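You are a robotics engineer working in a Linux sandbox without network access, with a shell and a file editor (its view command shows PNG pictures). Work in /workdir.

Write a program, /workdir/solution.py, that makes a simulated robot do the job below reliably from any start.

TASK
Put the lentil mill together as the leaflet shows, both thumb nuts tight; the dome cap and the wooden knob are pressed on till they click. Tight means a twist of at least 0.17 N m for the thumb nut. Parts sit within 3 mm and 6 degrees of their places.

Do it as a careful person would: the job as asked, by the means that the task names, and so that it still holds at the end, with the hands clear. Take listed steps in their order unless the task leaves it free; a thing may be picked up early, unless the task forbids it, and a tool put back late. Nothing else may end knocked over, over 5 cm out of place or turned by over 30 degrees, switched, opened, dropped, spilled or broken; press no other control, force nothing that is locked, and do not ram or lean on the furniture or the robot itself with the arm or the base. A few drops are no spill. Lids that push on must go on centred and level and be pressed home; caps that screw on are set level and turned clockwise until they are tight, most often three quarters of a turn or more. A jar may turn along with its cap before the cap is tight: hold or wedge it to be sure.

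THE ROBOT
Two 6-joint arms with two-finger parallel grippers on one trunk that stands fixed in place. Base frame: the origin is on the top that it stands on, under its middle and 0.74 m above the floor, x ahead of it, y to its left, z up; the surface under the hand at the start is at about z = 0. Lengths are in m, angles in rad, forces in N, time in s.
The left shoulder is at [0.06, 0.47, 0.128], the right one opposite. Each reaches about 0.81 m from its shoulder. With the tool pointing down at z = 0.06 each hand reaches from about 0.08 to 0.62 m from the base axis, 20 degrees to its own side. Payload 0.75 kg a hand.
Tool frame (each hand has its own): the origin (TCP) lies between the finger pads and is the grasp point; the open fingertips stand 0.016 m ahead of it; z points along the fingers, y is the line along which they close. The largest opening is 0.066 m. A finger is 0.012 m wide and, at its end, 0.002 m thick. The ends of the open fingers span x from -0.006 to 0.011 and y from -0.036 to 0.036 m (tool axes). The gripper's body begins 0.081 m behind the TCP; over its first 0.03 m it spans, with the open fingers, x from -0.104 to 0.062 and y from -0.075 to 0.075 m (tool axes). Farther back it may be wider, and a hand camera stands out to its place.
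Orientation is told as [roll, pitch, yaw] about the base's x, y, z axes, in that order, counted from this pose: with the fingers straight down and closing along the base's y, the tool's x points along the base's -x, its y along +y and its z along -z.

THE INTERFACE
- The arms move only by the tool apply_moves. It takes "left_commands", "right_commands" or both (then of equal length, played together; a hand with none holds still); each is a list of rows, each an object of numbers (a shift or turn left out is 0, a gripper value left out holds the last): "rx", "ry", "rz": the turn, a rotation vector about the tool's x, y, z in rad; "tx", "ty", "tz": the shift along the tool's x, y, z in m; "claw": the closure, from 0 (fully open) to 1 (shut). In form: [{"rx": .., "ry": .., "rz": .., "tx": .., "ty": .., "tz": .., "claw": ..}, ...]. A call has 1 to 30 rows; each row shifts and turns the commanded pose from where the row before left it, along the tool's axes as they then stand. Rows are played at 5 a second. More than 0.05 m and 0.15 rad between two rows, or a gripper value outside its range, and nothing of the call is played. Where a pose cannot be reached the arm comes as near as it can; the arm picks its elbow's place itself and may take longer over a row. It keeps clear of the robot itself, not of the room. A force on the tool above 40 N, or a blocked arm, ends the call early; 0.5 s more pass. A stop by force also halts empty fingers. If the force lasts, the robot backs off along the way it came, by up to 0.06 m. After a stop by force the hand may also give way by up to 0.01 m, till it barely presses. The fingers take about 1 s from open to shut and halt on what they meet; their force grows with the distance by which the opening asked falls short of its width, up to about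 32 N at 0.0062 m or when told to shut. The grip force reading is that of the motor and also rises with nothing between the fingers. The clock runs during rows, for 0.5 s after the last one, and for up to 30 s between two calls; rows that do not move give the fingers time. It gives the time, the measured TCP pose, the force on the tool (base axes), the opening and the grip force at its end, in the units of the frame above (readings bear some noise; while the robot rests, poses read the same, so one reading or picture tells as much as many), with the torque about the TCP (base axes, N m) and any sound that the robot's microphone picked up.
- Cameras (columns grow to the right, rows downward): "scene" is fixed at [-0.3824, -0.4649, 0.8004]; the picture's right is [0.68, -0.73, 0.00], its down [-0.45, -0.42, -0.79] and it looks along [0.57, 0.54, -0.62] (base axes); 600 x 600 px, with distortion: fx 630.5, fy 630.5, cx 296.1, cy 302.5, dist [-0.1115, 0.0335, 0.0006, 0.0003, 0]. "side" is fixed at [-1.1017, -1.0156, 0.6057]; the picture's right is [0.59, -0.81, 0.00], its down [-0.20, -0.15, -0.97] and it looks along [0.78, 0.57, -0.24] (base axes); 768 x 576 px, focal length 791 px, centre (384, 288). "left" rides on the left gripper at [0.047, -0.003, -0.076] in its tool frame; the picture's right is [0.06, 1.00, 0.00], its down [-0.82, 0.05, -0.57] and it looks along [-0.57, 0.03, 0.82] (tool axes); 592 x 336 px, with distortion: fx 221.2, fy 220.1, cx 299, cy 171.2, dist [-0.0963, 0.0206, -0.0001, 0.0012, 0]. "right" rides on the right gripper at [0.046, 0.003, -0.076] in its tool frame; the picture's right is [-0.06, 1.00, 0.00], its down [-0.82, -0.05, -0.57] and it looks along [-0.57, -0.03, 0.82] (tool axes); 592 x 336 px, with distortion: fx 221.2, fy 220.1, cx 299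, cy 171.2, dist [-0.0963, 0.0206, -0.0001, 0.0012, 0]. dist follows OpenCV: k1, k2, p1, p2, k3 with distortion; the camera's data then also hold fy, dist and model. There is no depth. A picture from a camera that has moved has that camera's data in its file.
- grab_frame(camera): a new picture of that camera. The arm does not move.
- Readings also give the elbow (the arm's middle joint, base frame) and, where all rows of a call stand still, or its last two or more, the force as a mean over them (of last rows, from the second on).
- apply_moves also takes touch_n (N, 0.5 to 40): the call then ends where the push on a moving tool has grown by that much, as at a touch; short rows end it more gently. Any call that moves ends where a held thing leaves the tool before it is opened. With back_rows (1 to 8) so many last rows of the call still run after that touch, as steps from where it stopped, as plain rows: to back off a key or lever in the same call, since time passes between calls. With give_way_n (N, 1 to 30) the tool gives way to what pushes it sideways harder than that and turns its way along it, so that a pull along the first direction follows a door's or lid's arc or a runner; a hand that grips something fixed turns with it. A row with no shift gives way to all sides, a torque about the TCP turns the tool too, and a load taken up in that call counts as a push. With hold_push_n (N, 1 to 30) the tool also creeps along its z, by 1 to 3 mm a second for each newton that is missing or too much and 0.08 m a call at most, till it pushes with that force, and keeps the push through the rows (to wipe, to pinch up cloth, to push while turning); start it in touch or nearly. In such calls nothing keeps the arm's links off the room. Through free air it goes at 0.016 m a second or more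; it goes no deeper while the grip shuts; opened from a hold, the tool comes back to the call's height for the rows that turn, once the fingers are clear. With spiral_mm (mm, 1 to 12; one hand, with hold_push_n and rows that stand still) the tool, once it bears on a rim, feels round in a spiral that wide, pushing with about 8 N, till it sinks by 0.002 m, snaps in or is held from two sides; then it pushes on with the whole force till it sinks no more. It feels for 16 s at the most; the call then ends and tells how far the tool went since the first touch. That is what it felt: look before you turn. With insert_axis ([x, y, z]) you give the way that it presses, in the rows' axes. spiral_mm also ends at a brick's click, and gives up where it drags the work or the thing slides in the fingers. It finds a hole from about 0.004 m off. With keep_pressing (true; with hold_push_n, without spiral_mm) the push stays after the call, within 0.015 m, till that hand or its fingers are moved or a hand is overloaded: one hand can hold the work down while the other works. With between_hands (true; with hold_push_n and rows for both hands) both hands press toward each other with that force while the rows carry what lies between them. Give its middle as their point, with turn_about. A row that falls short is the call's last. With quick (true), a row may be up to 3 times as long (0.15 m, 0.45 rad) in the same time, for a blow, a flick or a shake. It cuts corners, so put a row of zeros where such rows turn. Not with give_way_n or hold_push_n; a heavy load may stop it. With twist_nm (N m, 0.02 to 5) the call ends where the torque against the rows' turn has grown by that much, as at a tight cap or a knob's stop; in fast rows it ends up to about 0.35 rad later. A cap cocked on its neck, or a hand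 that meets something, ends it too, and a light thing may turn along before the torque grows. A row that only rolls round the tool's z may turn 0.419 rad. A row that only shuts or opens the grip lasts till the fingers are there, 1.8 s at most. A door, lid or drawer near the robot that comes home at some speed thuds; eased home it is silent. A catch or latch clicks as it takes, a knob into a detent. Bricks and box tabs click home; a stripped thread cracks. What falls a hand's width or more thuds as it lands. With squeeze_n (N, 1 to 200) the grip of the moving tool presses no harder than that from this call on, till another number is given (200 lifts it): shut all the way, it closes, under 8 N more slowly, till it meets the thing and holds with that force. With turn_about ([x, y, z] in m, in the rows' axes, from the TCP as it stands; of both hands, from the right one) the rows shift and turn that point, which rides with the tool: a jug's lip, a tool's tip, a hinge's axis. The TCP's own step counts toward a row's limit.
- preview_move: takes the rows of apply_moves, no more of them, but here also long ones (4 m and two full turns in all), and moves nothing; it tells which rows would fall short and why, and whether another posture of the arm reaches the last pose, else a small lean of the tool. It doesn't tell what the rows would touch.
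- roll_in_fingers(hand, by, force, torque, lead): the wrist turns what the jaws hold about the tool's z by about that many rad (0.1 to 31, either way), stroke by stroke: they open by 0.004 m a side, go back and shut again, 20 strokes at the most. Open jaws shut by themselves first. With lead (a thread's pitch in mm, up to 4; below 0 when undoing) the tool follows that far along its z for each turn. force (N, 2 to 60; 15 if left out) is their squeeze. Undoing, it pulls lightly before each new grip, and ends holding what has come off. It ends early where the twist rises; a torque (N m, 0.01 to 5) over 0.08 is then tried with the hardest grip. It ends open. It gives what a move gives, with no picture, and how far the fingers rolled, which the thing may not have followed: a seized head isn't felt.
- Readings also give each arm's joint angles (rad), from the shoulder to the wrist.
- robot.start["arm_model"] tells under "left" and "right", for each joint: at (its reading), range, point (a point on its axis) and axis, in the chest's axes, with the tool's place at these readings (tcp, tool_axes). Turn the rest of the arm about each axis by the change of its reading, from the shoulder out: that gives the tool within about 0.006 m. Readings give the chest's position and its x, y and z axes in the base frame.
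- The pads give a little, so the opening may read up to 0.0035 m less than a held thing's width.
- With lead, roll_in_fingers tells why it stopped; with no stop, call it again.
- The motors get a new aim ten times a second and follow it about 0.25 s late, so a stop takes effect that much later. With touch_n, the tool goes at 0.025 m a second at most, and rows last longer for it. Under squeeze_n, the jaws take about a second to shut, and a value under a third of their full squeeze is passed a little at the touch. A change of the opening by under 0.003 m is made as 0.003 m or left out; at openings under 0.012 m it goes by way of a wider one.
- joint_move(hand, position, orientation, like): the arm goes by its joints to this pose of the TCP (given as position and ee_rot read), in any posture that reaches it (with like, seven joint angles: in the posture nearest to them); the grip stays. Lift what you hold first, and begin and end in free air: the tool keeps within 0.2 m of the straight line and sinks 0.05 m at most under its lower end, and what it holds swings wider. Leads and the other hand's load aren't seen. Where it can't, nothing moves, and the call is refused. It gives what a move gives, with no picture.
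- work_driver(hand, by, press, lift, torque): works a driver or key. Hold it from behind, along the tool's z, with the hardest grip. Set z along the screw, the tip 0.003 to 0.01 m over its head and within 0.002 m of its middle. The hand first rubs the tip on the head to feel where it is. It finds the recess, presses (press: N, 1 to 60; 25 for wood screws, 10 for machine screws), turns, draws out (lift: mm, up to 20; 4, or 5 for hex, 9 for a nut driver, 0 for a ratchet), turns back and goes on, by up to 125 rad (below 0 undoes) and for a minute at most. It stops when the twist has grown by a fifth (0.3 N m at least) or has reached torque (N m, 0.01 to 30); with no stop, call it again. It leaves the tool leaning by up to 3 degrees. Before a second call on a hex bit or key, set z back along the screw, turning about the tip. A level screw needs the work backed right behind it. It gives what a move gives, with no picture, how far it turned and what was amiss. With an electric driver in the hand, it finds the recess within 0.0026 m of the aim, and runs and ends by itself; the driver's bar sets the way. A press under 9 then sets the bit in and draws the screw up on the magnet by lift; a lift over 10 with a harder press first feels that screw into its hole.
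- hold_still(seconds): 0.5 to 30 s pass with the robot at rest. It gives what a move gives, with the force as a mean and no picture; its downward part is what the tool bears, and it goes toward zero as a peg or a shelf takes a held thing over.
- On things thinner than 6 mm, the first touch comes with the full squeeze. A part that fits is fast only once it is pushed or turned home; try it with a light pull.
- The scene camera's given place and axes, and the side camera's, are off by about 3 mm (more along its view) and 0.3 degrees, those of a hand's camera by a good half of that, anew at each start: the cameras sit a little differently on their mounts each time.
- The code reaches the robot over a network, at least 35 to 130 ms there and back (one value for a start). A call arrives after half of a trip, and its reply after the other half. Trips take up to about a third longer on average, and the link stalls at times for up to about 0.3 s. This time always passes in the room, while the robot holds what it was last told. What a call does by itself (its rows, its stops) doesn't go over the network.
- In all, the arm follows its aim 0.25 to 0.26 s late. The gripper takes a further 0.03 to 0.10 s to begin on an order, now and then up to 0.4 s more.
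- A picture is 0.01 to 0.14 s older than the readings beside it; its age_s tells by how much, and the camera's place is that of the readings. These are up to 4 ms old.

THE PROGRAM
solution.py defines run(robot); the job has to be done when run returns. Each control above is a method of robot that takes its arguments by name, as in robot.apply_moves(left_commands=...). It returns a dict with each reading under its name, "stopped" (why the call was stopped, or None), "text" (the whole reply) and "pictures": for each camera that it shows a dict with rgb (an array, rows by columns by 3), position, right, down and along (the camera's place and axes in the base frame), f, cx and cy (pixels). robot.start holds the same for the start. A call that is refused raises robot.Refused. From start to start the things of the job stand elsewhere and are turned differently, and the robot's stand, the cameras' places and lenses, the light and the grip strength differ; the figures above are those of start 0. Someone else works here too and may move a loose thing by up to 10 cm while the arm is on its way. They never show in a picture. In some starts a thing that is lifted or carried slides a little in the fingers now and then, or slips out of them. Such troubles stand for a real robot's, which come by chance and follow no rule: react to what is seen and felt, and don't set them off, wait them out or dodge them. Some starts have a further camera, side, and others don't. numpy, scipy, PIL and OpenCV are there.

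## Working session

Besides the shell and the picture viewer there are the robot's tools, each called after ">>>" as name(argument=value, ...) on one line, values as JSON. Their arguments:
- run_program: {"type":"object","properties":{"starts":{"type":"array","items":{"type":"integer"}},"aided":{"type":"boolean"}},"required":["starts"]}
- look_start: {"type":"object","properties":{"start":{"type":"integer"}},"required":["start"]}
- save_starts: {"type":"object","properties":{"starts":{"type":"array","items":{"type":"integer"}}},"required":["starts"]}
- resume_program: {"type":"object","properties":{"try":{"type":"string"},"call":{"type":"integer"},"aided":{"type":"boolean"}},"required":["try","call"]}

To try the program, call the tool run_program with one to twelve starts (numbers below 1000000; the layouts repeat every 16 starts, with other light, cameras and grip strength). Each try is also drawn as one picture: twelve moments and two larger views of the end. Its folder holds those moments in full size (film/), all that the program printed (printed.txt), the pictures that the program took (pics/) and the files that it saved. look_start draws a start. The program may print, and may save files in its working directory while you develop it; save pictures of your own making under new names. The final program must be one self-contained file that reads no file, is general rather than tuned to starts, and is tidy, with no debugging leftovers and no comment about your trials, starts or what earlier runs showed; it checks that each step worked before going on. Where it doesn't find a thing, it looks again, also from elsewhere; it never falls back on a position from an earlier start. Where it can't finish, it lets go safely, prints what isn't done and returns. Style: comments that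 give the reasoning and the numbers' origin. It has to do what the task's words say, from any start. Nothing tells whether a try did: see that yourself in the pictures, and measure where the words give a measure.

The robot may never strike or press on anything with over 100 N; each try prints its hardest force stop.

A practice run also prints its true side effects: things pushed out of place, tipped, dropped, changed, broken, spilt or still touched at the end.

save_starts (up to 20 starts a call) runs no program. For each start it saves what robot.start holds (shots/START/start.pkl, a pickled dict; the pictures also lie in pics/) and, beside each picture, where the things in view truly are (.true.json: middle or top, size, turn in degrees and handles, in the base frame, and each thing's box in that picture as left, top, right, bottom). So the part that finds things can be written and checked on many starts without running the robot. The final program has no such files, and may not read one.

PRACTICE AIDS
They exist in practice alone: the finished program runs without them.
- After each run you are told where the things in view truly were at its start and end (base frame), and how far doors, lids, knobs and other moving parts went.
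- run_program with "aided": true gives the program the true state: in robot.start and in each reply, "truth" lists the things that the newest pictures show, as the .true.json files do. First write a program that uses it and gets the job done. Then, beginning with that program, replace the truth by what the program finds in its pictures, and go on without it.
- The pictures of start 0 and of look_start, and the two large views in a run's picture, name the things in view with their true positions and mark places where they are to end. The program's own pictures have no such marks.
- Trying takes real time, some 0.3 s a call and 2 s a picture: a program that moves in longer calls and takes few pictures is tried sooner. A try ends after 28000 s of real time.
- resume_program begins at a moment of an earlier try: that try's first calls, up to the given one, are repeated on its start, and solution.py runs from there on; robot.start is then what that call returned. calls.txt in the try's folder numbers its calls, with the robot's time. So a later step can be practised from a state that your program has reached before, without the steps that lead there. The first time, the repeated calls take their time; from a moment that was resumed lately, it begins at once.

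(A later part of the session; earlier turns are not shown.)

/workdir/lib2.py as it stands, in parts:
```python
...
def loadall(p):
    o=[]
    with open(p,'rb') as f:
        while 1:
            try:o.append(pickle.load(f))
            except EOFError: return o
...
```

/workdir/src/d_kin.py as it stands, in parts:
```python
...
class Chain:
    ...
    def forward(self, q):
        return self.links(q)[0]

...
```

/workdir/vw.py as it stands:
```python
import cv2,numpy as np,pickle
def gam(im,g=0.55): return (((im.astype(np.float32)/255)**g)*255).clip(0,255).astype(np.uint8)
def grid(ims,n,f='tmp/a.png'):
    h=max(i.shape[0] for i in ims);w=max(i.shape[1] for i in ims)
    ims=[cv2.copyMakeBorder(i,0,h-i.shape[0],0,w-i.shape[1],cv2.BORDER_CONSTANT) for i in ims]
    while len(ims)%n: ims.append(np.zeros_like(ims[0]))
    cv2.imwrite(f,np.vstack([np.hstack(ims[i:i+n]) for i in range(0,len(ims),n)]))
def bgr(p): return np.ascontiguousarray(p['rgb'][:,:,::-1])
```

```bash
cd /workdir; cat src/f_arm.py src/g_plan.py src/i_hand.py
```

```text
# ----------------------------------------------------------------------------
# Moving an arm
# ----------------------------------------------------------------------------

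class Trouble(Exception):
    """A step did not go as it should."""


FULL_OPENING = 0.066
# A moving joint trails its aim by BAND (rad) for its friction, and by DROOP per N m of the arm's weight.
BAND = np.array([5.0, 11.0, 8.0, 2.5, 2.5, 5.0]) * 1e-3
DROOP = np.array([0.0, 2.8, 2.7, 10.0, 10.0, 0.0]) * 1e-3


def lifted(pose, height):
    return nudge(pose, np.r_[0, 0, height, 0, 0, 0])


class Arm:
    """One arm. Goals are true poses; aim is the commanded pose, in the terms of the readings."""

    def __init__(self, robot, side, rig):
        self.robot, self.side, self.rig, self.chain = robot, side, rig, rig.chains[side]
        self.note(robot.start)
        self.home = self.q
        self.held = self.grip = None   # the part in the fingers, and its pose in the tool's frame
        self.trim = self.droop(self.q)   # what the aim needs beyond the friction, learnt on the spot
        self.lose_aim()

    def note(self, reply):
        self.reply = reply
        joints = read_joints(reply, self.side)
        # The pose is read with more digits than the joints are.
        q = self.chain.solve(read_pose(reply, self.side), joints)
        self.q = q if q is not None and np.abs(q - joints).max() < 0.02 else joints
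        self.opening = reply[self.side + '_opening']
        self.force = np.array(reply[self.side + '_wrist_force'], float)
        self.twist = reply[self.side + '_torque'][2]

    @property
    def pose(self):
        return self.rig.tool(self.side, self.q)

    def droop(self, q):
        return -DROOP * self.rig.sag_rows(self.side, q).sum(1)

    def rough(self, goal):
        """Readings for a true pose, good to a millimetre or two, or None if out of reach."""
        q = self.chain.outline(goal)
        if q is None:
            return None
        q -= self.rig.errors(self.side)[:6]
        low, high = self.chain.range.T
        # The arm is straight at an elbow reading of 0.2; near that it is too weak outward.
        # It would meet the robot's body turned inward by over 1.345, or with the elbow folded to 2.6.
        good = q[0] < 1.32 and 0.42 < q[2] < 2.5 and abs(q[3]) < 1.6 and q[4] > 0.15
        return q if good and (q > low + 0.04).all() and (q < high - 0.04).all() else None

    def need(self, goal):
        """The exact readings for a true pose."""
        q = self.rough(goal)
        if q is not None:
            offsets = self.rig.offsets(self.side, q)
            q = self.chain.solve(goal, q + offsets)
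        if q is None:
            raise Trouble('a pose is out of reach')
        return q - offsets

    def play(self, path, width=None, **options):
        """Sends the aim through path (joint readings), one row each."""
        for first in range(0, len(path), 30):
            rows = []
            for q in path[first:first + 30]:
                step = gap(inverse(self.aim) @ self.chain.forward(q), np.eye(4))
                if abs(step[5]) > 0.15:
                    step[:5] = 0   # only a pure roll may be that long
                row = dict(zip(('tx', 'ty', 'tz', 'rx', 'ry', 'rz'), map(float, step)))
                if width is not None:
                    row['claw'] = float(np.clip(1 - width / FULL_OPENING, 0, 1))
                rows.append(row)
                self.aim, self.aim_q = self.aim @ nudge(np.eye(4), step), q
            self.note(self.robot.apply_moves(**{self.side + '_commands': rows}, **options))
            log_move(self, path[first:first + 30], width)  # DEV
            if self.reply['stopped'] or 'out of reach' in self.reply['text']:
                self.lose_aim()
                raise Trouble(self.reply['stopped'] or 'a move fell short')

    def lose_aim(self):
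        """After a call that moved the aim by itself: it lies about where the arm is."""
        self.aim_q = self.q
        self.aim, self.aim_known = self.chain.forward(self.q), False

    def regain_aim(self):
        """Rows only shift the aim; a joint move, in free air, sets it outright."""
        if not self.aim_known:
            q = self.q + self.droop(self.q)
            aim = self.chain.forward(q)
            angles = Rotation.from_matrix(aim[:3, :3] @ HAND_DOWN).as_euler('xyz')
            self.note(self.robot.joint_move(hand=self.side, position=aim[:3, 3].tolist(), orientation=angles.tolist(),
                                            like=np.insert(q, 2, 0.0).tolist()))
            self.aim, self.aim_q, self.aim_known, self.trim = aim, q, True, q - self.q

    def pace(self, path, speed):
        """Rows along a path of joint readings: at most speed (m/s), eased at both ends."""
        path = np.array(path)
        poses = [self.chain.forward(q) for q in path]
        steps = np.array([gap(b, a) for a, b in zip(poses, poses[1:])])
        # In rows: 5 a second, each turning 0.12 rad at most (the limit is 0.15).
        length = np.r_[0, np.cumsum(np.maximum(np.linalg.norm(steps[:, :3], axis=1) / (speed / 5),
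                                               np.linalg.norm(steps[:, 3:], axis=1) / 0.12) + 1e-9)]
        whole = max(1, int(np.ceil(length[-1])))
        shares = np.cumsum([0.5] + [1.0] * (whole - 1) + [0.35, 0.15] if whole > 1 else [0.7, 0.3])
        return np.array([np.interp(shares / shares[-1] * length[-1], length, column) for column in path.T]).T

    def swing(self, stops, speed=0.2, width=None):
        """Goes through the readings in stops, in straight lines of the joints."""
        corners = [self.aim_q] + [q + self.droop(q) for q in stops]
        path = np.vstack([corners[0]] + [np.linspace(a, b, 12)[1:] for a, b in zip(corners, corners[1:])])
        self.trim = self.droop(stops[-1])
        self.play(list(self.pace(path, speed)) + [path[-1]] * 2, width)

    def line(self, start, goal):
        """The readings along a straight line between two true poses."""
        step = gap(goal, start)
        count = 2 + int(np.linalg.norm(step[:3]) / 0.01 + np.linalg.norm(step[3:]) / 0.1)
        path = np.array([self.need(nudge(start, share * step)) for share in np.linspace(0, 1, count)])
        if np.abs(np.diff(path, axis=0)).max() > 1:
            raise Trouble('a line leads across the end of the wrist\'s range')
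        return path

    def glide(self, goal, speed=0.05, start=None, width=None, rest=1):
        """Goes straight to goal. Each joint's aim leads by its friction, so that all set off together."""
        path = self.line(self.pose if start is None else start, goal)
        rows = self.pace(path, speed)
        heading = np.diff(np.vstack([path[0], rows]), axis=0) / np.linalg.norm(
            np.diff(np.vstack([path[0], rows]), axis=0), axis=1, keepdims=True).clip(1e-9)
        # A joint that has next to no way to go gets no lead, and stays where it sticks.
        lead = BAND * np.clip(heading * np.linalg.norm(path[-1] - path[0]) / 0.002, -1, 1)
        rows = list(rows + lead + self.trim)
        self.play(rows + rows[-1:] * rest, width)

    def miss(self, goal, point):
        """Where point (tool's frame) should be, less where it is."""
        return apply(goal, point) - apply(self.pose, point)

    def settle(self, goal, point, tolerance, tries=8):
        """Brings point (tool's frame) sideways within tolerance of where goal has it.

        Sticking joints cannot make tiny steps, but they repeat a longer one well. So the arm backs off
        upward and comes in again the same way, with its last miss added to the aim.
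        """
        q = self.need(goal)
        rising = np.sign(self.chain.jacobian(q)[1][2])
        away = np.where([0, 1, 1, 0, 0, 0], rising, 1.0)
        for attempt in range(tries):
            far, near = q + self.trim + away * (BAND + 0.008), q + self.trim - away * BAND
            first = list(self.pace([self.aim_q, far], 0.08))
            self.play(first + [far + (near - far) * s for s in (0.5, 0.7, 0.85, 1.0, 1.0)] + [near + away * BAND / 2])
            miss = self.miss(goal, point)
            log('   settle', attempt, miss * 1e3)  # DEV
            self.trim += (q - self.q).clip(-0.015, 0.015) / (1.2 + 0.6 * attempt)
            if np.hypot(*miss[:2]) < tolerance and abs(miss[2]) < 1.2 * MM:
                return True
        return False

    def dip(self, depth, speed=0.01):
        """Lowers the tool by the shoulder alone: level with the shoulder, that is straight down,
        and the other joints stay stuck just where they were set."""
        rate = self.chain.jacobian(self.q)[1][2, 1]
        start, end = self.aim_q.copy(), self.aim_q.copy()
        start[1] = self.q[1] + self.trim[1] - np.sign(rate) * BAND[1]
        end[1] = start[1] - depth / rate
        self.play(list(np.linspace(start, end, 2 + int(depth / speed * 5))[1:]) + [end])

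    def roll(self, wrist, step=0.4):
        """Turns the last joint alone, to the reading wrist."""
        end = np.r_[self.aim_q[:5], wrist]
        self.play(list(np.linspace(self.aim_q, end, 2 + int(abs(wrist - self.aim_q[5]) / step))[1:]) + [end] * 2)

    def relax(self):
        """Takes any push off, so that the hand stays where it is when the fingers open."""
        self.play([self.q + self.trim])

    def fingers(self, width, squeeze=200):
        self.play([self.aim_q] * 3, width, squeeze_n=squeeze)

    def look(self):
        reply = self.robot.grab_frame(camera=self.side)
        shot = Shot(reply['pictures'][self.side])
        shot.truth = note_truth(reply)  # DEV
        q = self.chain.solve(shot.pose @ inverse(self.rig.mounts[self.side]), self.q)
        self.q = self.q if q is None else q
        shot.side, shot.q, shot.opening = self.side, self.q, self.opening
        self.rig.place(shot)
        return shot


# ----------------------------------------------------------------------------
# Room for the hand, and ways to hold a part
# ----------------------------------------------------------------------------

def hull_planes(corners):
    return np.unique(ConvexHull(np.array(corners) * MM).equations.round(6), axis=0)


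def box_corners(x, y, z):
    return [(a, b, c) for a in x for b in y for c in z]


# Convex pieces of the gripper (mm, tool's frame; a finger's y counts outward from its pad).
FINGER_TIP = np.array([(-4, 0, 16), (8, 0, 16)]) * MM
FINGER_SOLIDS = [hull_planes(box_corners((-4, 8), (0, 2.5), (16.5,)) + box_corners((-6, 11), (0, 5), (6,))
                             + box_corners((-22, 18), (0, 32), (-44,))),
                 hull_planes(box_corners((-22, 25), (0, 33), (-44,)) + box_corners((-27, 25), (0, 51), (-52, -81)))]
BODY_CORNERS = box_corners((-104, 62), (-75, 75), (-81, -130))
BODY_SOLIDS = [hull_planes(BODY_CORNERS), hull_planes(box_corners((30, 66), (-25, 25), (-68, -110)))]


def outside(planes, points):
    """At least how far the nearest of points (3 by n) lies outside a convex solid."""
    return (planes[:, :3] @ points + planes[:, 3:]).max(0).min(initial=1.0)


def room(tool, opening, points, load=None):
    """The least gap between points and the hand at tool; load is a held part's hull in the tool's frame."""
    local = tool[:3, :3].T @ (points - tool[:3, 3]).T
    local = local[:, (local[0] ** 2 + local[1] ** 2 < 0.15 ** 2) & (local[2] < (0.04 if load is None else 0.13))]
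    folded = np.array([local[0], np.abs(local[1]) - opening / 2, local[2]])
    gaps = [outside(planes, folded) for planes in FINGER_SOLIDS] + [outside(planes, local) for planes in BODY_SOLIDS]
    gaps.append(apply(tool, np.array(BODY_CORNERS) * MM)[:, 2].min())   # the table
    return min(gaps + ([] if load is None else [outside(load, local)]))


def grip_pose(kind, spin, pitch, roll=0.0):
    """The tool in the part's frame. A nut is held on the wrist's axis, all else in the middle of the pads."""
    R = hand_axes(spin, pitch, roll)
    tool = frame(kind.hold - R @ (0 if kind is NUT else 2 * MM, 0, 9 * MM), R)
    return lifted(tool, max(0.0, kind.floor - apply(tool, FINGER_TIP)[:, 2].min()))


def spins_of(kind):
    return np.arange(24) * np.pi / 12 if kind.spins is None else np.array(kind.spins)


# Leans of the hand about its closing axis, in the order tried: upright is best, leaning reaches farther.
PITCHES = (0.0, -0.2, 0.2, -0.35, 0.35, -0.5, 0.5, -0.65, -0.8)

# The robot's camera post stands on the base's origin and leans back.
POST = np.array([(r * np.cos(a) - 0.2 * z, r * np.sin(a), z) for a in np.arange(0, 6.2, np.pi / 8)
                 for r, z in [(0.055, 0.02), (0.055, 0.04)] + [(0.03, z) for z in np.arange(0.06, 0.5, 0.02)]])

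# The leaflet is a board 0.42 m wide that leans back 0.186 m over its 0.265 m; origin on its lower edge.
LEAFLET_CLOUD = np.array([(0.186 * s, y, 0.265 * s) for s in np.linspace(0, 1, 25)
                          for y in np.linspace(-0.21, 0.21, 31)])
MILL_CLOUD = np.vstack([MILL.cloud(), lattice((FRONT * MM, -FRONT * MM), (-0.085, 0.085), DECK * MM)])
BLOCK_CLOUD = BLOCK.cloud()
# Another job's tools and boxes lie at the right, from 0.37 m beside the mill on; none is over 0.06 m high.
NEIGHBOURS = lattice((-0.2, 0.2), (-0.45, -0.37), 0.06, 0.015)
WALL_Y = 0.50   # the room's wall, from the mill, less a margin


class Part:
    def __init__(self, kind, place):
        self.kind, self.place = kind, place
        self.state = 'loose'   # or 'held', or 'fitted'

    @property
    def cloud(self):
        return apply(self.place, self.kind.cloud)


class Bench:
    """What stands where, and how the arms get about among it."""

    def __init__(self, rig):
        self.rig, self.parts, self.leaflet, self.block = rig, [], None, None

    def clutter(self, without=(), more=()):
        clouds = [apply(self.rig.mill, np.vstack([MILL_CLOUD, NEIGHBOURS])), POST, *more]
        clouds += [part.cloud for part in self.parts if part.state != 'held' and part not in without]
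        if self.leaflet is not None:
            clouds.append(apply(self.leaflet, LEAFLET_CLOUD))
        if self.block is not None:
            clouds.append(apply(self.block, BLOCK_CLOUD))
        return np.vstack(clouds)

    def off_wall(self, arm, q):
        """The upper arm (0.3 m long, some 0.06 by 0.1 m thick) leans back toward the wall when the hand is near."""
        reach = (0.3 * np.sin(-q[1]) + 0.03) * np.sin(q[0]) + 0.05 * abs(np.cos(q[0]))
        return self.rig.mill[1, 3] + WALL_Y - arm.chain.shoulder[1] - reach

    def strain(self, arm, tool, opening, clutter, rise):
        """How ill a pose suits, with a straight way up by rise: 0 at best, infinite if it can't be had."""
        q, above = arm.rough(tool), arm.rough(lifted(tool, rise))
        if q is None or above is None or min(self.off_wall(arm, q), self.off_wall(arm, above)) < 0:
            return np.inf
        # What lies lower than the fingertips is no matter.
        clutter = clutter[clutter[:, 2] > apply(tool, FINGER_TIP)[:, 2].min() - 1.2 * MM]
        gaps = 1.0
        for share in (0, 0.5, 1):
            gaps = min(gaps, room(lifted(tool, rise * share), opening, clutter))
            if gaps < 1.5 * MM:
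                return np.inf
        return 3 * max(0.0, 1 - gaps / 0.009) ** 2 + 0.02 * q[5] ** 4 + 5 * max(0.0, 0.8 - above[2])

    def cruising(self, arm, q):
        """A posture high over everything, near the readings q."""
        x, y, _ = arm.chain.shoulder
        reach = np.clip(np.hypot(*(self.rig.tool(arm.side, q)[:2, 3] - (x, y))), 0.35, 0.46)
        return np.r_[q[0], arm.rough(frame((x + reach, y, 0.25), hand_axes()))[1:5], q[5]]

    def route(self, arm, goal, opening):
        """Stops (joint readings) on a free way to the readings goal."""
        clutter, load = self.clutter(), None
        if arm.held:
            corners = apply(arm.grip, arm.held.kind.cloud)
            load = ConvexHull(corners).equations

        def freedom(q):
            tool = self.rig.tool(arm.side, q)
            low = apply(tool, corners if arm.held else FINGER_TIP)[:, 2].min()
            return min(room(tool, opening, clutter, load), low, self.off_wall(arm, q) + 0.02)

        def detours(q):
            up = arm.rough(lifted(self.rig.tool(arm.side, q), 0.04))
            high = self.cruising(arm, q)
            return [way for way in ([], [up], [high], [up, high]) if all(stop is not None for stop in way)]

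        ends = [(self.rig.tool(arm.side, q)[:3, 3], freedom(q)) for q in (arm.q, goal)]
        ways = [out + back[::-1] + [goal] for out in detours(arm.q) for back in detours(goal)]
        best = (-np.inf, None)
        for way in sorted(ways, key=lambda way: np.abs(np.diff([arm.q] + way, axis=0))[:, :3].sum() + 0.01 * len(way)):
            spare = np.inf
            for a, b in zip([arm.q] + way, way):
                for q in np.linspace(a, b, 2 + int(np.abs(b - a).max() / 0.04))[1:]:
                    if spare > best[0]:
                        # 20 mm all the way, but near an end no more than there is at that end.
                        at = self.rig.tool(arm.side, q)[:3, 3]
                        wanted = min([0.02] + [free - 0.002 + 0.2 * np.linalg.norm(at - end) for end, free in ends])
                        spare = min(spare, freedom(q) - wanted)
            if spare >= 0:
                return way
            best = max(best, (spare, way), key=lambda pair: pair[0])
        log('   tight route', best[0] * 1e3)  # DEV
        if best[0] < -0.012:
            raise Trouble('no free way for the hand')
        return best[1]

    def travel(self, arm, tool, width=None):
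        goal = tool if tool.ndim == 1 else arm.need(tool)
        arm.regain_aim()
        arm.swing(self.route(arm, goal, max(arm.opening, width or 0)), width=width)


# ----------------------------------------------------------------------------
# Taking a part, and putting it down
# ----------------------------------------------------------------------------

def upright(pose, height=None):
    return frame([*pose[:2, 3], pose[2, 3] if height is None else height], yaw=yaw_of(pose))


class Handling(Bench):
    """Picking up and setting down, each checked by eye and by the fingers' opening."""

    def __init__(self, robot):
        super().__init__(Rig(robot.start))
        self.robot = robot
        self.left, self.right = (Arm(robot, side, self.rig) for side in SIDES)

    def screens(self, shot, without=None, arm=None):
        """The things that may hide another in a shot, with their poses in the camera's frame."""
        back = inverse(shot.pose)
        things = [(part.kind.model, back @ part.place) for part in self.parts
                  if part.state == 'fitted' and part is not without]
        if arm is not None and arm.held not in (None, without):
            things.append((arm.held.kind.model, back @ shot.tool @ arm.grip))
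        return things + ([] if without is None else [(MILL, back @ self.rig.mill)])

    def sight_loose(self, shot, part, reach):
        """Fits a part that stands on the table, within reach px of where it is thought to be."""
        kind = part.kind
        model = Model(*kind.model.shapes, *BLOCK.shapes) if kind is SPINDLE else kind.model
        guess = upright(part.place, kind.rest)
        turns = (0.0,) if not kind.fold else (0, -0.15, 0.15) if kind.fold < 4 else np.arange(8) * np.pi / 16
        sight = seek(shot, model, [guess @ frame(yaw=t) for t in turns], belief(shot, (0.02, 0.02, 0.0012),
                     (0.004, 0.004, 0.2)), reach, self.screens(shot, part), tries=min(4, len(turns)))
        log_sight('loose', part, sight, shot)  # DEV
        return sight if sight and sight.score > 0.33 else None

    def sight_held(self, shot, arm, shift, spin):
        """Fits the held part; shift and spin are the spread of its pose along the tool's axes."""
        mount = self.rig.mount(arm.side)
        sight = Sight(shot, arm.held.kind.model, inverse(mount) @ arm.grip, belief(shot, shift, spin, mount[:3, :3]),
                      others=self.screens(shot, arm.held))
        log_sight('held', arm.held, sight, shot, gap(mount @ sight.pose, arm.grip) * 1e3)  # DEV
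        return sight

    def headroom(self, kind, grip):
        """How far above its grip the hand waits: the fingertips 15 mm over the part."""
        return kind.height - apply(grip, FINGER_TIP)[:, 2].min() + 0.015

    def jaws(self, kind):
        return min(FULL_OPENING, kind.width + 0.018)

    def take_strain(self, arm, part, place, grip, clutter):
        points = np.vstack([clutter, apply(place, part.kind.cloud)]) if part.kind is not DRAWER else clutter
        return self.strain(arm, place @ grip, self.jaws(part.kind), points, self.headroom(part.kind, grip))

    def take(self, arm, part, grip):
        """Picks up a loose part with the tool at grip (part's frame)."""
        kind, rise = part.kind, self.headroom(part.kind, grip)
        self.travel(arm, lifted(part.place @ grip, rise), self.jaws(kind))
        for reach in (24, 8):
            sight = self.sight_loose(arm.look(), part, reach)
            if sight is None:
                raise Trouble('the %s is not where it was' % kind.name)
            heading = yaw_of(part.place)
            found = sight.place
            # Of the headings that look alike, keep the one that the grip was planned for.
            spin = min(kind.turns(), key=lambda t: abs(wrap(yaw_of(found) + t - heading))) if kind.fold else 0.0
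            place = found @ frame(yaw=spin)
            if kind.spins is None:
                grip = frame(yaw=heading - yaw_of(place)) @ grip
            part.place = place
            over = lifted(place @ grip, rise)
            if np.hypot(*gap(over, arm.pose)[:2]) < 0.004 and abs(gap(over, arm.pose)[5]) < 0.05:
                break
            arm.glide(over, rest=2)
        tool = upright(part.place) @ grip
        arm.glide(tool)
        for attempt in range(3):
            miss = arm.miss(tool, (0, 0, 0.01))
            log('   at grip', miss * 1e3, gap(tool, arm.pose)[3:] * 1e3)  # DEV
            if np.abs(miss).max() < 1.6 * MM:
                break
            arm.trim += 0.7 * (arm.need(tool) - arm.q).clip(-0.012, 0.012)
            arm.glide(lifted(tool, 0.005), rest=0)
            arm.glide(tool)
        arm.fingers(0.0)
        log('   opening', arm.opening * 1e3, kind.width * 1e3, arm.reply[arm.side + '_finger_force'])  # DEV
        if not -0.005 < arm.opening - kind.width < 0.003:
            arm.fingers(self.jaws(kind))
            arm.glide(lifted(tool, rise))
            raise Trouble('the fingers did not close on the %s' % kind.name)
        # The fingers have centred it; it still stands on the table, which tells its height and its lean.
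        shot = arm.look()
        arm.held, arm.grip, part.state = part, inverse(shot.tool) @ part.place, 'held'
        arm.grip[:3, 3] -= (0, apply(arm.grip, kind.hold)[1], 0)
        sight = self.sight_held(shot, arm, (0.002, 0.001, 0.0007), (0.005, 0.005, 0.1))
        if sight.score > 0.3:
            arm.grip = self.rig.mount(arm.side) @ sight.pose
        if kind is SPINDLE:
            self.block = upright(part.place)
        arm.glide(lifted(arm.pose, 0.03), rest=0)

    def let_go(self, arm, state, rise, play=0.008):
        """Opens the fingers a little and draws the hand straight up."""
        part = arm.held
        part.place = arm.pose @ arm.grip
        arm.relax()
        arm.fingers(min(FULL_OPENING, part.kind.width + play))
        arm.held, part.state = None, state
        arm.glide(lifted(arm.pose, rise), rest=0)

    def set_down(self, arm, place):
        """Stands the held part on the table."""
        part, tool = arm.held, place @ inverse(arm.grip)
        self.travel(arm, lifted(tool, 0.025))
        arm.glide(lifted(tool, -0.002), speed=0.03)
        log('   set down', gap(tool, arm.pose) * 1e3)  # DEV
        self.let_go(arm, 'loose', self.headroom(part.kind, inverse(arm.grip)), play=0.012)
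        part.place = upright(part.place, 0.0)
```

```bash
cd /workdir; cat src/j_job.py; cat devlog.py e6.py lib2.py rep.py sim.py
```

```text
# ----------------------------------------------------------------------------
# The job
# ----------------------------------------------------------------------------

SPINDLE_TOP = BEARING + 96
# For each part: how high over its seat it must arrive to clear what it goes onto, and the heights
# over its seat at which it meets a close fit (mm).
WAYS_IN = {SPINDLE: (32, (12,)),
           CONE: (86, (78, 66.3, 16)),
           RING: (86, (8,)),
           HOPPER: (66, (31.8, 20.1, 14.8)),
           NUT: (11.3, (11.3,)),
           COLLAR: (30, (22, 10.3)),
           CRANK: (19.7, (11.7,)),
           CAP: (8, (8,)),
           KNOB: (13.3, (13.3,))}
# The point of a part that meets its counterpart first (mm above its origin).
MOUTHS = {SPINDLE: -12, HOPPER: 26.2}
LEAN_COST = 3.0   # strain per rad of the hand's lean


class Job(Handling):

    # ---- calibration

    def sight_mill(self, shot, arm=None, reach=15):
        if sum(side == shot.side for side, *_ in self.rig.sights) < 2:
            # An arm's first sights may be off by 6 degrees and 30 mm: try other rolls and distances, too.
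            pose = inverse(shot.pose) @ self.rig.mill
            guesses = [shot.pose @ nudge(pose, np.r_[pose[:3, 3] * farther, 0, 0, roll])
                       for roll in np.linspace(-0.12, 0.12, 5) for farther in (-0.05, 0, 0.05)]
            reach = 45
        else:
            guesses = [self.rig.mill]
        sight = seek(shot, MILL, guesses, belief(shot, 0.02, 0.06), reach, self.screens(shot, None, arm), 4, WIDE)
        log_sight('mill', None, sight, shot, sight and gap(sight.place, self.rig.mill) * 1e3)  # DEV
        if sight and sight.score > 0.45 and sight.count > 200:
            self.rig.learn(sight)
            self.rig.place(shot)

    def view(self, arm, target, yaw, pitch, distance, roll=0.0):
        """Looks at target from distance, with the hand so turned; None if it can't get there."""
        R, mount = hand_axes(yaw, pitch, roll), self.rig.mounts[arm.side]
        # The line of sight passes between the fingertips.
        tool = frame(target - R @ (unit((-0.27, 0, 0.96)) * distance + mount[:3, 3]), R)
        if self.strain(arm, tool, FULL_OPENING, self.clutter(), 0.0) > 2.5:
            return None
        self.travel(arm, tool, FULL_OPENING)
        return arm.look()

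    def calibrate(self, arm, views):
        for view in views:
            shot = self.view(arm, self.rig.mill[:3, 3] + DECK * MM * UP, *view)
            if shot is not None:
                self.sight_mill(shot, arm)

    # ---- planning

    def seat_strain(self, arm, part, place, grip, clutter):
        kind = part.kind
        if kind is DRAWER:
            return max(self.strain(arm, place @ frame((x, 0, 0)) @ grip, FULL_OPENING, clutter, 0.04)
                       for x in (-0.095, -0.04))
        return self.strain(arm, place @ grip, kind.width + 0.008, clutter, WAYS_IN[kind][0] * MM + 0.015)

    def best_grip(self, arm, part, start, end, turns, end_strain, clutter, known):
        """The best (strain, grip, place) to carry a part from start to end, there turned by one of turns.

        known keeps the strains at the start from call to call.
        """
        best = (np.inf, None, None)
        for pitch in PITCHES[:1] if part.kind is NUT and end_strain == self.seat_strain else PITCHES:
            if best[0] < LEAN_COST * abs(pitch) + 0.2:
                break
            at_end = {}
            for spin in spins_of(part.kind):
                if (pitch, spin) not in known:
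                    grip = grip_pose(part.kind, spin, pitch)
                    known[pitch, spin] = LEAN_COST * abs(pitch) + self.take_strain(arm, part, start, grip, clutter), grip
                strain, grip = known[pitch, spin]
                for t in turns if strain < best[0] else ():
                    place = end @ frame(yaw=t)
                    key = round(wrap(spin + t + 1e-6), 3), 0 if part.kind.spins is None else spin
                    if key not in at_end:
                        at_end[key] = end_strain(arm, part, place, grip, clutter)
                    best = min(best, (strain + at_end[key], grip, place), key=lambda plan: plan[0])
        return best

    def plan(self, arm, part, start, seat, more=()):
        """The best (strain, grip, place) to bring a part from start to its seat; more is what will be in the way."""
        return self.best_grip(arm, part, start, self.rig.mill @ seat, part.kind.turns(), self.seat_strain,
                              self.clutter([part], more), {})

    def spots(self, part, lane):
        """Free places on the table, those nearest to the middle between the arms first."""
        clutter = self.clutter([part], [lane])
        tree = cKDTree(clutter[clutter[:, 2] < 0.13, :2])
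        places = lattice((0.14, 0.46), (-0.12, 0.42), 0.0, 0.02)
        spare = tree.query(places[:, :2])[0] - np.hypot(*part.kind.cloud.T[:2]).max()
        cost = np.linalg.norm(places - (0.22, 0.04, 0), axis=1) - 2 * np.minimum(spare, 0.05)
        spots = []
        for index in np.argsort(cost):
            if spare[index] > 0.012 and all(np.linalg.norm(places[index] - spot) > 0.035 for spot in spots):
                spots.append(places[index])
        return spots

    def plan_shift(self, part, seat, more=(), lane=np.zeros((0, 3))):
        """The best (strain, arm, grip, place) to carry a part to where the left hand can take it on from."""
        clutter, known, best = self.clutter([part]), {self.left: {}, self.right: {}}, (np.inf,)
        for number, spot in enumerate(self.spots(part, lane)[:25]):
            if best[0] < 1 + 0.3 * number:
                break
            for arm in known:
                strain, grip, place = self.best_grip(arm, part, part.place, frame(spot), np.arange(12) * np.pi / 6,
                                                     self.take_strain, clutter, known[arm])
                if strain < best[0]:
                    strain += self.plan(self.left, part, place, seat, more)[0]
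                    best = min(best, (strain, arm, grip, place), key=lambda plan: plan[0])
        return best

    def shift(self, part, plan):
        _, arm, grip, place = plan
        log('  shift', arm.side, plan[0], place[:2, 3] * 1e3)  # DEV
        self.make_way(arm)
        self.take(arm, part, grip)
        self.set_down(arm, place)

    def make_way(self, arm):
        """Sends the other arm home."""
        other = self.right if arm is self.left else self.left
        if np.abs(other.q - other.home).max() > 0.05:
            self.travel(other, other.home)

    # ---- fitting

    def take_aim(self, arm, seat):
        """Looks at the held part and the mill together; gives the part's place."""
        shot = arm.look()
        held = self.sight_held(shot, arm, (0.001, 0.0005, 0.0005), (0.005, 0.008, 0.03))
        if held.score > 0.3:
            arm.grip = self.rig.mount(arm.side) @ held.pose
        mill = Sight(shot, MILL, inverse(shot.pose) @ self.rig.mill, belief(shot, 0.0005, 0.002),
                     others=self.screens(shot, None, arm))
        log_sight('aim', arm.held, mill, shot, gap(mill.place, self.rig.mill) * 1e3)  # DEV
        return (mill.place if mill.score > 0.35 else self.rig.mill) @ seat

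    def height(self, arm, place):
        """How far the held part is above its place."""
        return (arm.pose @ arm.grip)[2, 3] - place[2, 3]

    def wiggle(self, arm, place, below, twist):
        """Circles and twists the part under a light push till it has sunk to below."""
        for radius in (0.001, 0.002, 0.003, 0.004):
            level = self.height(arm, place)
            log('   wiggle', radius * 1e3, level * 1e3, arm.force)  # DEV
            if level < below:
                return True
            down = arm.need(lifted(place, level - 0.003) @ inverse(arm.grip)) - arm.q
            lead = BAND * np.sign(down) * (0, 1, 1, 0, 0, 0)
            rows = []
            for a in np.linspace(0, 4 * np.pi, 17):
                size = min(1.0, a, 4 * np.pi - a)
                pose = nudge(place, np.r_[size * radius * np.cos(a), size * radius * np.sin(a), level - 0.003,
                                          0, 0, twist * radius / 0.004 * np.sin(a / 2)])
                rows.append(arm.need(pose @ inverse(arm.grip)) + arm.trim + lead)
            arm.play(rows)
        return self.height(arm, place) < below

    def lower(self, arm, seat):
        """Brings the held part over its seat and through its close fits."""
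        kind = arm.held.kind
        over, gates = WAYS_IN[kind]
        self.travel(arm, lifted(self.rig.mill @ seat, over * MM + 0.012) @ inverse(arm.grip))
        place = self.take_aim(arm, seat)
        # The last look and the fine setting are made in free air, just over the first thing it could touch.
        free = {CONE: 86, HOPPER: 39.8, COLLAR: 30, CRANK: 19.7}.get(kind, gates[0]) * MM + 0.003
        arm.glide(lifted(place, free) @ inverse(arm.grip), rest=2)
        place = self.take_aim(arm, seat)
        q = arm.need(lifted(place, gates[0] * MM) @ inverse(arm.grip))
        q[1] += (free - gates[0] * MM) / arm.chain.jacobian(q)[1][2, 1]
        mouth = apply(arm.grip, (0, 0, MOUTHS.get(kind, 0) * MM))
        arm.settle(self.rig.tool(arm.side, q), mouth, 0.7 * MM, 4)
        log('   over', gap(arm.pose @ arm.grip, place) * 1e3)  # DEV
        arm.dip(self.height(arm, place) - gates[0] * MM + 0.005)
        log('   dipped', gap(arm.pose @ arm.grip, place) * 1e3, arm.force, sound(arm))  # DEV
        return place

    def slide_on(self, arm, seat):
        kind = arm.held.kind
        place = self.lower(arm, seat)
        twist = {CONE: 0.2, HOPPER: 0.05, CRANK: 0.15, RING: 0.1}.get(kind, 0.0)
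        for number, gate in enumerate(np.array(WAYS_IN[kind][1] + (0,)) * MM):
            if number:
                arm.glide(lifted(place, gate - 0.005 if gate else -0.003) @ inverse(arm.grip), speed=0.025,
                          start=lifted(place, self.height(arm, place)) @ inverse(arm.grip))
                log('   gate', gate * 1e3, gap(arm.pose @ arm.grip, place) * 1e3, arm.force, sound(arm))  # DEV
            if not self.wiggle(arm, place, gate - 0.002 if gate else 0.0015, twist):
                self.take_aim(arm, seat)  # DEV
                raise Trouble('the %s does not go on' % kind.name)
        self.take_aim(arm, seat)  # DEV
        self.release(arm, place)

    def release(self, arm, place):
        part = arm.held
        tips = apply(arm.pose, FINGER_TIP)[:, 2].min()
        top = max([place[2, 3] + part.kind.height] + [p.cloud[:, 2].max() for p in self.parts if p.state == 'fitted'
                                                      and np.linalg.norm(p.place[:2, 3] - place[:2, 3]) < 0.04])
        self.let_go(arm, 'fitted', top - tips + 0.01)
        part.place = place

    def slide_in(self, arm, seat):
        """The drawer: its back end is set on the plinth's ledge and slid in; the rest is a push on its knob."""
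        part = arm.held

        def tool(x, z):
            return place @ frame((x * MM, 0, z * MM), turn((0, 0.012, 0))) @ inverse(arm.grip)

        place = self.rig.mill @ seat
        self.travel(arm, tool(-95, 20))
        place = self.take_aim(arm, seat)
        arm.glide(tool(-91.5, 4), speed=0.03)
        arm.settle(tool(-91.5, 4), apply(arm.grip, (0.087, 0, 0)), 1.0 * MM, 4)
        place = self.take_aim(arm, seat)
        arm.glide(tool(-91.5, -0.5), speed=0.02)
        log('   on ledge', gap(arm.pose @ arm.grip, place) * 1e3, arm.force)  # DEV
        self.feed(arm, place, -0.036)
        self.let_go(arm, 'fitted', 0.035, play=0.01)
        heading = 0.0 if (inverse(place) @ arm.pose)[0, 0] < 0 else np.pi
        part.place = place @ frame(((inverse(place) @ part.place)[0, 3], 0, 0))
        on_knob = part.place @ frame((-0.021, 0, 0.028), hand_axes(heading)) @ frame((-0.002, 0, 0))
        arm.glide(lifted(on_knob, 0.03), width=0.03)
        arm.glide(on_knob)
        arm.fingers(0.0)
        log('   on knob', gap(arm.pose, on_knob) * 1e3, arm.opening * 1e3)  # DEV
        shot = arm.look()
        arm.held, arm.grip, part.state = part, inverse(shot.tool) @ part.place, 'held'
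        arm.grip = self.rig.mount(arm.side) @ self.sight_held(shot, arm, (0.003, 0.002, 0.0007), 0.01).pose
        self.feed(arm, place, 0.0)
        self.take_aim(arm, seat)  # DEV
        arm.relax()
        arm.fingers(0.027)
        arm.held, part.state, part.place = None, 'fitted', place
        arm.glide(nudge(arm.pose, np.r_[-0.008 * place[:3, 0] + 0.07 * UP, 0, 0, 0]))

    def feed(self, arm, place, end):
        """Slides the held drawer on to end, step by step, and steers it back to the middle of its opening."""
        steer, jams = np.zeros(3), 0
        at = (inverse(place) @ arm.pose @ arm.grip)[:3, 3]

        def tool(x):
            return place @ frame(steer + (x, 0, 0.0005), turn((0, 0.005, 0))) @ inverse(arm.grip)

        while jams < 6:
            last = end - at[0] < 0.016
            goal = end + (0.007 if end == 0 else 0.001) if last else at[0] + 0.013
            arm.glide(tool(goal), speed=0.025, start=tool(at[0]))
            before, at = at, (inverse(place) @ arm.pose @ arm.grip)[:3, 3]
            log('   fed', goal * 1e3, at * 1e3, steer * 1e3, arm.force)  # DEV
            if last and at[0] > end - (0.0015 if end == 0 else 0.004):
                return
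            steer[1:] = np.clip(steer[1:] - 0.6 * (at[1:] - (0, 0.0005)), -0.003, 0.003)
            if last or at[0] - before[0] < 0.005:
                jams += 1
                steer[1:] += 0.0015 * np.array([np.cos(jams * 2.4), np.sin(jams * 2.4)]) * (jams > 1)
                arm.glide(tool(at[0] - 0.005), speed=0.025, start=tool(at[0]))
                at = (inverse(place) @ arm.pose @ arm.grip)[:3, 3]
        raise Trouble('the drawer does not go in')

    def screw_on(self, arm, seat):
        part = arm.held
        place = self.lower(arm, seat)
        if not self.wiggle(arm, place, 0.009, 0.0):
            raise Trouble('the nut does not go onto its stud')
        clockwise = arm.chain.senses[5]
        self.take_aim(arm, seat)  # DEV
        turned, idle = 0.0, []
        for stroke in range(12):
            arm.fingers(0.0, 10)
            turned += abs(2.9 * clockwise - arm.q[5])
            arm.roll(2.9 * clockwise)
            twist = arm.twist
            log('   rolled', turned, gap(arm.pose @ arm.grip, place)[:5] * 1e3, arm.twist, (arm.aim_q - arm.q)[5] * 1e3, arm.force, brief(arm))  # DEV
            self.take_aim(arm, seat)  # DEV
            arm.fingers(NUT.width + 0.005)
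            arm.roll(-2.9 * clockwise)
            idle.append(-arm.twist)
            log('   back', arm.twist, (arm.aim_q - arm.q)[5] * 1e3)  # DEV
            if twist > np.median(idle) + 0.1:
                break
            goal = lifted(place, max(0.0, 0.0065 - 0.001 * turned / 2 / np.pi)) @ inverse(arm.grip)
            arm.glide(frame(goal[:3, 3], hand_axes(yaw_of(arm.pose @ frame(R=HAND_DOWN)))))
        arm.fingers(0.0)
        for k in range(22):
            arm.roll(arm.aim_q[5] + 0.025 * clockwise)
            log('   tighten', arm.twist, arm.q[5] * 1e3, (arm.aim_q - arm.q)[5] * 1e3, brief(arm).split('left joints')[0])  # DEV
            if arm.twist > (0.42 if place[1, 3] > self.rig.mill[1, 3] else 0.9):
                break
        self.take_aim(arm, seat)  # DEV
        self.release(arm, place)

    def press_on(self, arm, seat):
        part = arm.held
        place = self.lower(arm, seat)
        self.wiggle(arm, place, WAYS_IN[part.kind][1][0] * MM - 0.002, 0.0)
        for depth in (0.003, 0.01, 0.018, 0.026, 0.034):
            arm.glide(lifted(place, -depth) @ inverse(arm.grip), speed=0.02)
            log('   pressed', depth, gap(arm.pose @ arm.grip, place) * 1e3, arm.force, sound(arm))  # DEV
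            if 'click' in arm.reply['text']:
                break
        self.take_aim(arm, seat)  # DEV
        self.release(arm, place)

    def lane(self):
        """The table that the drawer and the fingers on its sides pass over."""
        return apply(self.rig.mill, lattice((-0.175, -0.062), (-0.042, 0.042), 0.0, 0.006))

    def clear_lane(self):
        lane = self.lane()
        for part in self.parts:
            if part.kind is not DRAWER and cKDTree(lane[:, :2]).query(part.cloud[:, :2])[0].min() < 0.006:
                plan = self.plan_shift(part, next(seat for kind, seat in STEPS if kind is part.kind), lane=lane)
                if plan[0] == np.inf:
                    raise Trouble('the %s lies in the way of the drawer' % part.kind.name)
                self.shift(part, plan)

    def step(self, kind, seat):
        if kind is DRAWER:
            self.clear_lane()
        part = min((p for p in self.parts if p.kind is kind and p.state == 'loose'),
                   key=lambda p: np.linalg.norm(p.place[:3, 3] - self.left.chain.shoulder))
        log('STEP', kind.name, part.place[:2, 3] * 1e3, self.left.reply['time'])  # DEV
        strain, grip, place = self.plan(self.left, part, part.place, seat)
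        if kind is not SPINDLE and strain > 1.2:
            detour = self.plan_shift(part, seat)
            if detour[0] + 0.5 < strain:
                self.shift(part, detour)
                strain, grip, place = self.plan(self.left, part, part.place, seat)
        if grip is None:
            raise Trouble('no grip suits the %s' % kind.name)
        log('  plan', strain, [np.degrees(Rotation.from_matrix((p @ grip)[:3, :3] @ HAND_DOWN).as_euler('xyz'))[1:] for p in (part.place, place)])  # DEV
        self.make_way(self.left)
        self.take(self.left, part, grip)
        fit = {DRAWER: self.slide_in, NUT: self.screw_on, CAP: self.press_on, KNOB: self.press_on}
        fit.get(kind, self.slide_on)(self.left, inverse(self.rig.mill) @ place)

import pickle, time, traceback, base64, zlib
np.set_printoptions(suppress=True,precision=1,linewidth=250)
_LOG=open('dev.txt','w');TRUTH={}
def log(*a):
    print(*[(round(float(x),3) if isinstance(x,float) else x) for x in a],file=_LOG,flush=True)
def note_truth(reply):
    t=reply.get('truth')
    for x in t or []: TRUTH.setdefault(x['name'],[]).append(x)
    return t
_N=[0]
def keep(shot,tag,**kw):
    if not hasattr(shot,'number'):
        _N[0]+=1;shot.number=_N[0]
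        d={k:getattr(shot,k,None) for k in('focal','centre','dist','pose','side','q','opening','tool','number','truth')};d.update(kw,tag=tag,png=cv2.imencode('.png',shot.rgb)[1])
        with open('shots.pkl','ab') as f: pickle.dump(d,f)
def log_sight(tag,part,sight,shot,extra=''):
    name=part.kind.name if part else ''
    keep(shot,tag)
    with open('sights.pkl','ab') as f: pickle.dump((shot.number,tag,name,sight and sight.pose,sight and sight.score),f)
    t=[x for x in getattr(shot,'truth',None) or [] if x['name']==name]
    if t and sight: t=min(t,key=lambda x:np.linalg.norm(np.array(x['centre'])-(shot.tool[:3,3] if tag!='loose' else sight.place[:3,3])));t=f"T{[round(c*1000) for c in t['centre']]} {t['yaw']:.0f} {t['tilt']}"
    log(f'   #{shot.number}',tag,*((round(sight.score,2),sight.count) if sight else ('none',)),*([sight.place[:3,3]*1e3,round(np.degrees(yaw_of(sight.place)))] if sight and tag in('loose','held') else []),extra,t if t and tag in('loose','held') else '')
def log_move(arm,path,width):
    with open('moves.pkl','ab') as f: pickle.dump((arm.side,np.array(path),arm.q,arm.force,arm.opening,arm.held and arm.held.kind.name,arm.reply['time'],arm.aim_known),f)
    if arm.reply['stopped'] or 'out of reach' in arm.reply['text']: log('   !!',brief(arm))
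def brief(arm):
    return ' | '.join(l for l in arm.reply['text'].split('\n') if not l.startswith(('left_','right_','chest','time')))[:500]
def sound(arm): return brief(arm)

KINDS={k.name:k for k,_ in STEPS}
def place_of(t):
    k=KINDS[t['name']];dy,dx={DRAWER:(90,-32),RING:(90,0),CRANK:(0,-31)}.get(k,(0,0))
    return frame([*t['centre'][:2],k.rest],yaw=np.radians(t['yaw']+dy))@frame((dx*MM,0,0))
def from_truth(job,truth):
    rng=np.random.default_rng(1)
    for t in truth:
        if t['name'] in KINDS:
            k=KINDS[t['name']];dy,dx={DRAWER:(90,-32),RING:(90,0),CRANK:(0,-31)}.get(k,(0,0))
            P=frame([*t['centre'][:2],k.rest],yaw=np.radians(t['yaw']+dy))@frame((dx*MM,0,0))
            if not any(p.kind is k and np.linalg.norm(p.place[:2,3]-P[:2,3])<0.01 for p in job.parts): job.parts.append(Part(k,P))
            if k is SPINDLE: job.block=P
        if t['name']=='mill leaflet': job.leaflet=frame([*t['centre'][:2],0],yaw=np.radians(t['yaw']+90))@frame((-0.0965,0,0))
def prepare(robot):
    job=Job(robot);rig=job.rig;L,R=job.left,job.right;rig.mill_guess=frame((0.35,0.1,0));from_truth(job,robot.start['truth'])
    for a,y in((L,0.44),(R,-0.47)):
        a.home=a.need(frame((0.36,y,0.27),hand_axes()));job.travel(a,a.home)
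    r=robot.grab_frame(camera='scene');sc=Shot(r['pictures']['scene']);keep(sc,'scene');from_truth(job,r['truth'])
    s=seek(sc,MILL,[frame(p,yaw=y) for p in lattice((0.28,0.42),(-0.02,0.26),0,0.05) for y in(-0.1,0,0.1)],belief(sc,(1,1,1e-4),(1e-4,1e-4,0.2)),22,(),6,WIDE)
    rig.mill_guess=upright(s.place,0.0)
    job.calibrate(R,((1.1,-0.5,0.26),(1.9,-0.5,0.26,-0.3),(0.3,-0.4,0.26,0.4),(1.1,-0.8,0.22),(2.6,0,0.26,-0.5),(0,-0.5,0.35)))
    job.make_way(L)
    job.calibrate(L,((-0.8,0,0.24),(0.4,0,0.2),(0.2,-0.5,0.22),(-1.0,-0.55,0.26),(-2.2,-0.1,0.2),(-2.9,0,0.18),(-1.4,0.3,0.16),(-0.6,0,0.15)))
    from_truth(job,[x for v in TRUTH.values() for x in v])
    log('rig',np.degrees(rig.x[:6]),np.degrees(rig.x[15:21]),rig.x[9:12]*1e3,rig.x[24:27]*1e3,rig.mill[:3,3]*1e3,len(job.parts))
    return job
def run(robot):
    try:
        job=prepare(robot)
        for n,(kind,seat) in enumerate(STEPS):
            try: job.step(kind,seat)
            except Trouble as e:
                if 'not where' not in str(e): raise
                log('MOVED',e);a=job.left if job.left.reply['time']>job.right.reply['time'] else job.right
                job.travel(a,job.cruising(a,a.q));T=a.look().truth+robot.grab_frame(camera='scene')['truth']
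                for p in job.parts:
                    c=[t for t in T if t['name']==p.kind.name]
                    if p.state=='loose' and c:
                        if p.kind is NUT: c=[t for t in c if t['centre'][2]<0.05 and not any(o is not p and o.kind is NUT and np.linalg.norm(o.place[:2,3]-t['centre'][:2])<0.015 for o in job.parts)]
                        if c: p.place=place_of(c[0])
                job.step(kind,seat)
        job.make_way(job.right)
    except Exception as e: log('TROUBLE',traceback.format_exc());print('trouble',repr(e))
import pickle,sys,numpy as np,glob
exec(''.join(open(f).read() for f in sorted(glob.glob('/workdir/src/[a-y]_*.py'))))
np.set_printoptions(suppress=True,precision=3,linewidth=200)
def loadall(p):
    o=[]
    with open(p,'rb') as f:
        while 1:
            try:o.append(pickle.load(f))
            except EOFError: return o
st=pickle.load(open('/workdir/shots/0/start.pkl','rb'));ch={s:Chain(st,s) for s in SIDES}
def log(*a): pass
from vw import grid,gam
def mkshot(d):
    s=Shot.__new__(Shot);s.rgb=cv2.imdecode(d['png'],1);s.image=cv2.GaussianBlur(s.rgb.astype(np.float32),(0,0),0.6)
    for k in('focal','centre','dist','pose','side','q','opening','tool','number','truth','tag'): setattr(s,k,d.get(k))
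    s.free=np.ones(s.rgb.shape[:2],bool);s.fields={}
    if s.side: s.mask_fingers(inverse(s.pose)@s.tool,s.opening)
    return s
def shots_of(run): return {d['number']:mkshot(d) for d in loadall(f'/workdir/runs/{run}/shots.pkl')}
def draw(s,items,k=1,g=0.7):
    im=cv2.resize(gam(np.ascontiguousarray(s.rgb[:,:,::-1]),g),None,fx=k,fy=k,interpolation=cv2.INTER_CUBIC)
    for n,(model,pose) in enumerate(items):
        for u,v in Outline(s,model,pose).pixels: im[int((v+.5)*k),int((u+.5)*k)]=[(0,255,0),(255,0,255),(0,255,255),(255,255,0)][n%4]
    cv2.putText(im,str(s.number),(5,20),0,0.6,(0,255,255),2)
    return im
MODELS={k.name:k.model for k,_ in STEPS};MODELS['']=MILL
def rep(f,*pairs):
    s=open(f).read()
    for a,b in zip(pairs[::2],pairs[1::2]):
        assert s.count(a)==1,(f,a,s.count(a))
        s=s.replace(a,b)
    open(f,'w').write(s)
# kinematic stand-in for the robot: checks the planner offline on the saved layouts
import os,sys,pickle,json,glob,time
os.makedirs('/workdir/tmp/sim',exist_ok=True);os.chdir('/workdir/tmp/sim')
exec(compile(open('/workdir/solution.py').read(),'solution.py','exec'))
def truth_of(n):
    out=[]
    for f in glob.glob(f'/workdir/shots/{n}/pics/*.true.json'):
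        t=json.load(open(f));out+=t if isinstance(t,list) else t['things']
    return out
def make(n):
    st=pickle.load(open(f'/workdir/shots/{n}/start.pkl','rb'))
    class Rb: start=st
    job=Job(Rb);sc=Shot(st['pictures']['scene'])
    s=seek(sc,MILL,[frame((0.35,0.1,0),yaw=y) for y in(-0.07,0,0.07)],belief(sc,(1,1,1e-4),(1e-4,1e-4,0.2)),80)
    job.rig.mill_guess=upright(s.place,0.0);from_truth(job,truth_of(n));return job
if __name__=='__main__':
  for n in eval(sys.argv[1]):
    job=make(n);out=[];t0=time.time()
    job.make_way=lambda a:None
    def take(arm,part,grip): out.append(f'<{arm.side[0]}{np.degrees(Rotation.from_matrix(grip[:3,:3]@HAND_DOWN).as_euler("xyz")[1]):.0f}');arm.held=part
    def set_down(arm,place): arm.held.place=place;arm.held=None;out.append(f'{place[0,3]*1e3:.0f},{place[1,3]*1e3:.0f}>')
    job.take,job.set_down=take,set_down
    for f in('slide_in','screw_on','press_on','slide_on'):
        def fit(arm,seat): p=arm.held;p.place,p.state,arm.held=job.rig.mill@seat,'fitted',None;out[-1]+='|'
        setattr(job,f,fit)
    def log(*a):
        if a[0] in('  plan','  shift'): out.append(f'{a[1] if a[0]=="  plan" else a[2]:.1f}')
    for kind,seat in STEPS:
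        out.append(kind.name.split()[kind in(CONE,RING) and 0 or -1][:4])
        ps=[p for p in job.parts if p.kind is kind and p.state=='loose']
        if not ps: out.append('?');continue
        try: job.step(kind,seat)
        except Trouble: p=min(ps,key=lambda p: np.linalg.norm(p.place[:3, 3] - job.left.chain.shoulder));out.append('FAIL(%d,%d)'%tuple(p.place[:2,3]*1e3));p.place,p.state=job.rig.mill@seat,'fitted'
    print(n,f'{time.time()-t0:.0f}s',' '.join(out),flush=True)
```

```bash
cd /workdir; ls runs/013_start8; tail -14 runs/013_start8/calls.txt | cut -c1-200; python3 - <<'E'
exec(open('lib2.py').read())
M=loadall('runs/013_start8/moves.pkl')
for m in M[-9:]:
    T=ch['left'].forward(m[2]);A=ch['left'].forward(m[1][-1])
    print(len(m[1]),T[:3,3]*1e3,(A[:3,3]-T[:3,3])*1e3,m[3],m[6])
E
```

```text
calls.txt
dev.txt
film
film.png
moves.pkl
pics
printed.txt
shots.pkl
sights.pkl
solution.py
90 143.4 s grab_frame
91 145.2 s apply_moves
92 149.2 s apply_moves
93 149.2 s grab_frame
94 151.2 s apply_moves
95 151.3 s grab_frame
96 153.9 s apply_moves
97 156.4 s apply_moves
98 158.2 s apply_moves
99 162.1 s apply_moves
100 166.1 s apply_moves
101 170.1 s apply_moves
102 174.0 s apply_moves
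103 174.1 s grab_frame
17 [341.232 160.48  164.267] [ 1.96  -0.02  12.804] [ 5.9 -7.5  0.3] 149.2
7 [340.933 161.78  136.767] [3.327 0.413 4.061] [-0.5 -0.5  2.5] 151.2
10 [340.734 163.88  136.867] [ 3.453 -2.918  7.478] [-3.2  4.1 -2.1] 153.9
10 [341.832 160.279 139.368] [ 3.614 -1.601  7.045] [-3.2  2.3 -1. ] 156.4
6 [342.633 159.08  136.767] [ 3.031 -0.646 -1.007] [-3.5  3.8  7.1] 158.2
17 [342.333 159.58  136.967] [ 1.489 -0.281  9.529] [ 3.8 -4.5  0. ] 162.1
17 [342.233 159.48  136.867] [ 1.789 -0.404  0.518] [-0.5  1.   6.9] 166.1
17 [342.332 159.08  136.767] [ 1.691 -0.006  0.497] [-0.6 -0.2  7.6] 170.1
17 [342.532 158.58  136.767] [1.492 0.492 0.418] [ 0.3 -1.6  8.4] 174.0
```

```bash
cd /workdir; cp solution.py tmp/sol013.py; cat > solution.py <<'E'
def show(r):
    print(' | '.join(l for l in r['text'].split('\n') if not l.startswith(('right_','chest','left_el','left_op','left_fi')))[:700])
def run(robot):
    print(robot.start['left_position'],robot.start['left_ee_rot'])
    r=robot.apply_moves(left_commands=[{}]*5,hold_push_n=6,spiral_mm=4);show(r)
    r=robot.apply_moves(left_commands=[{}]*3);show(r)
    r=robot.grab_frame(camera='left');print([t for t in r['truth'] if t['name']=='spindle'])
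    r=robot.apply_moves(left_commands=[{'tz':-0.005}]*2+[{}]*2);show(r)
E
```

```text
(no output)
```

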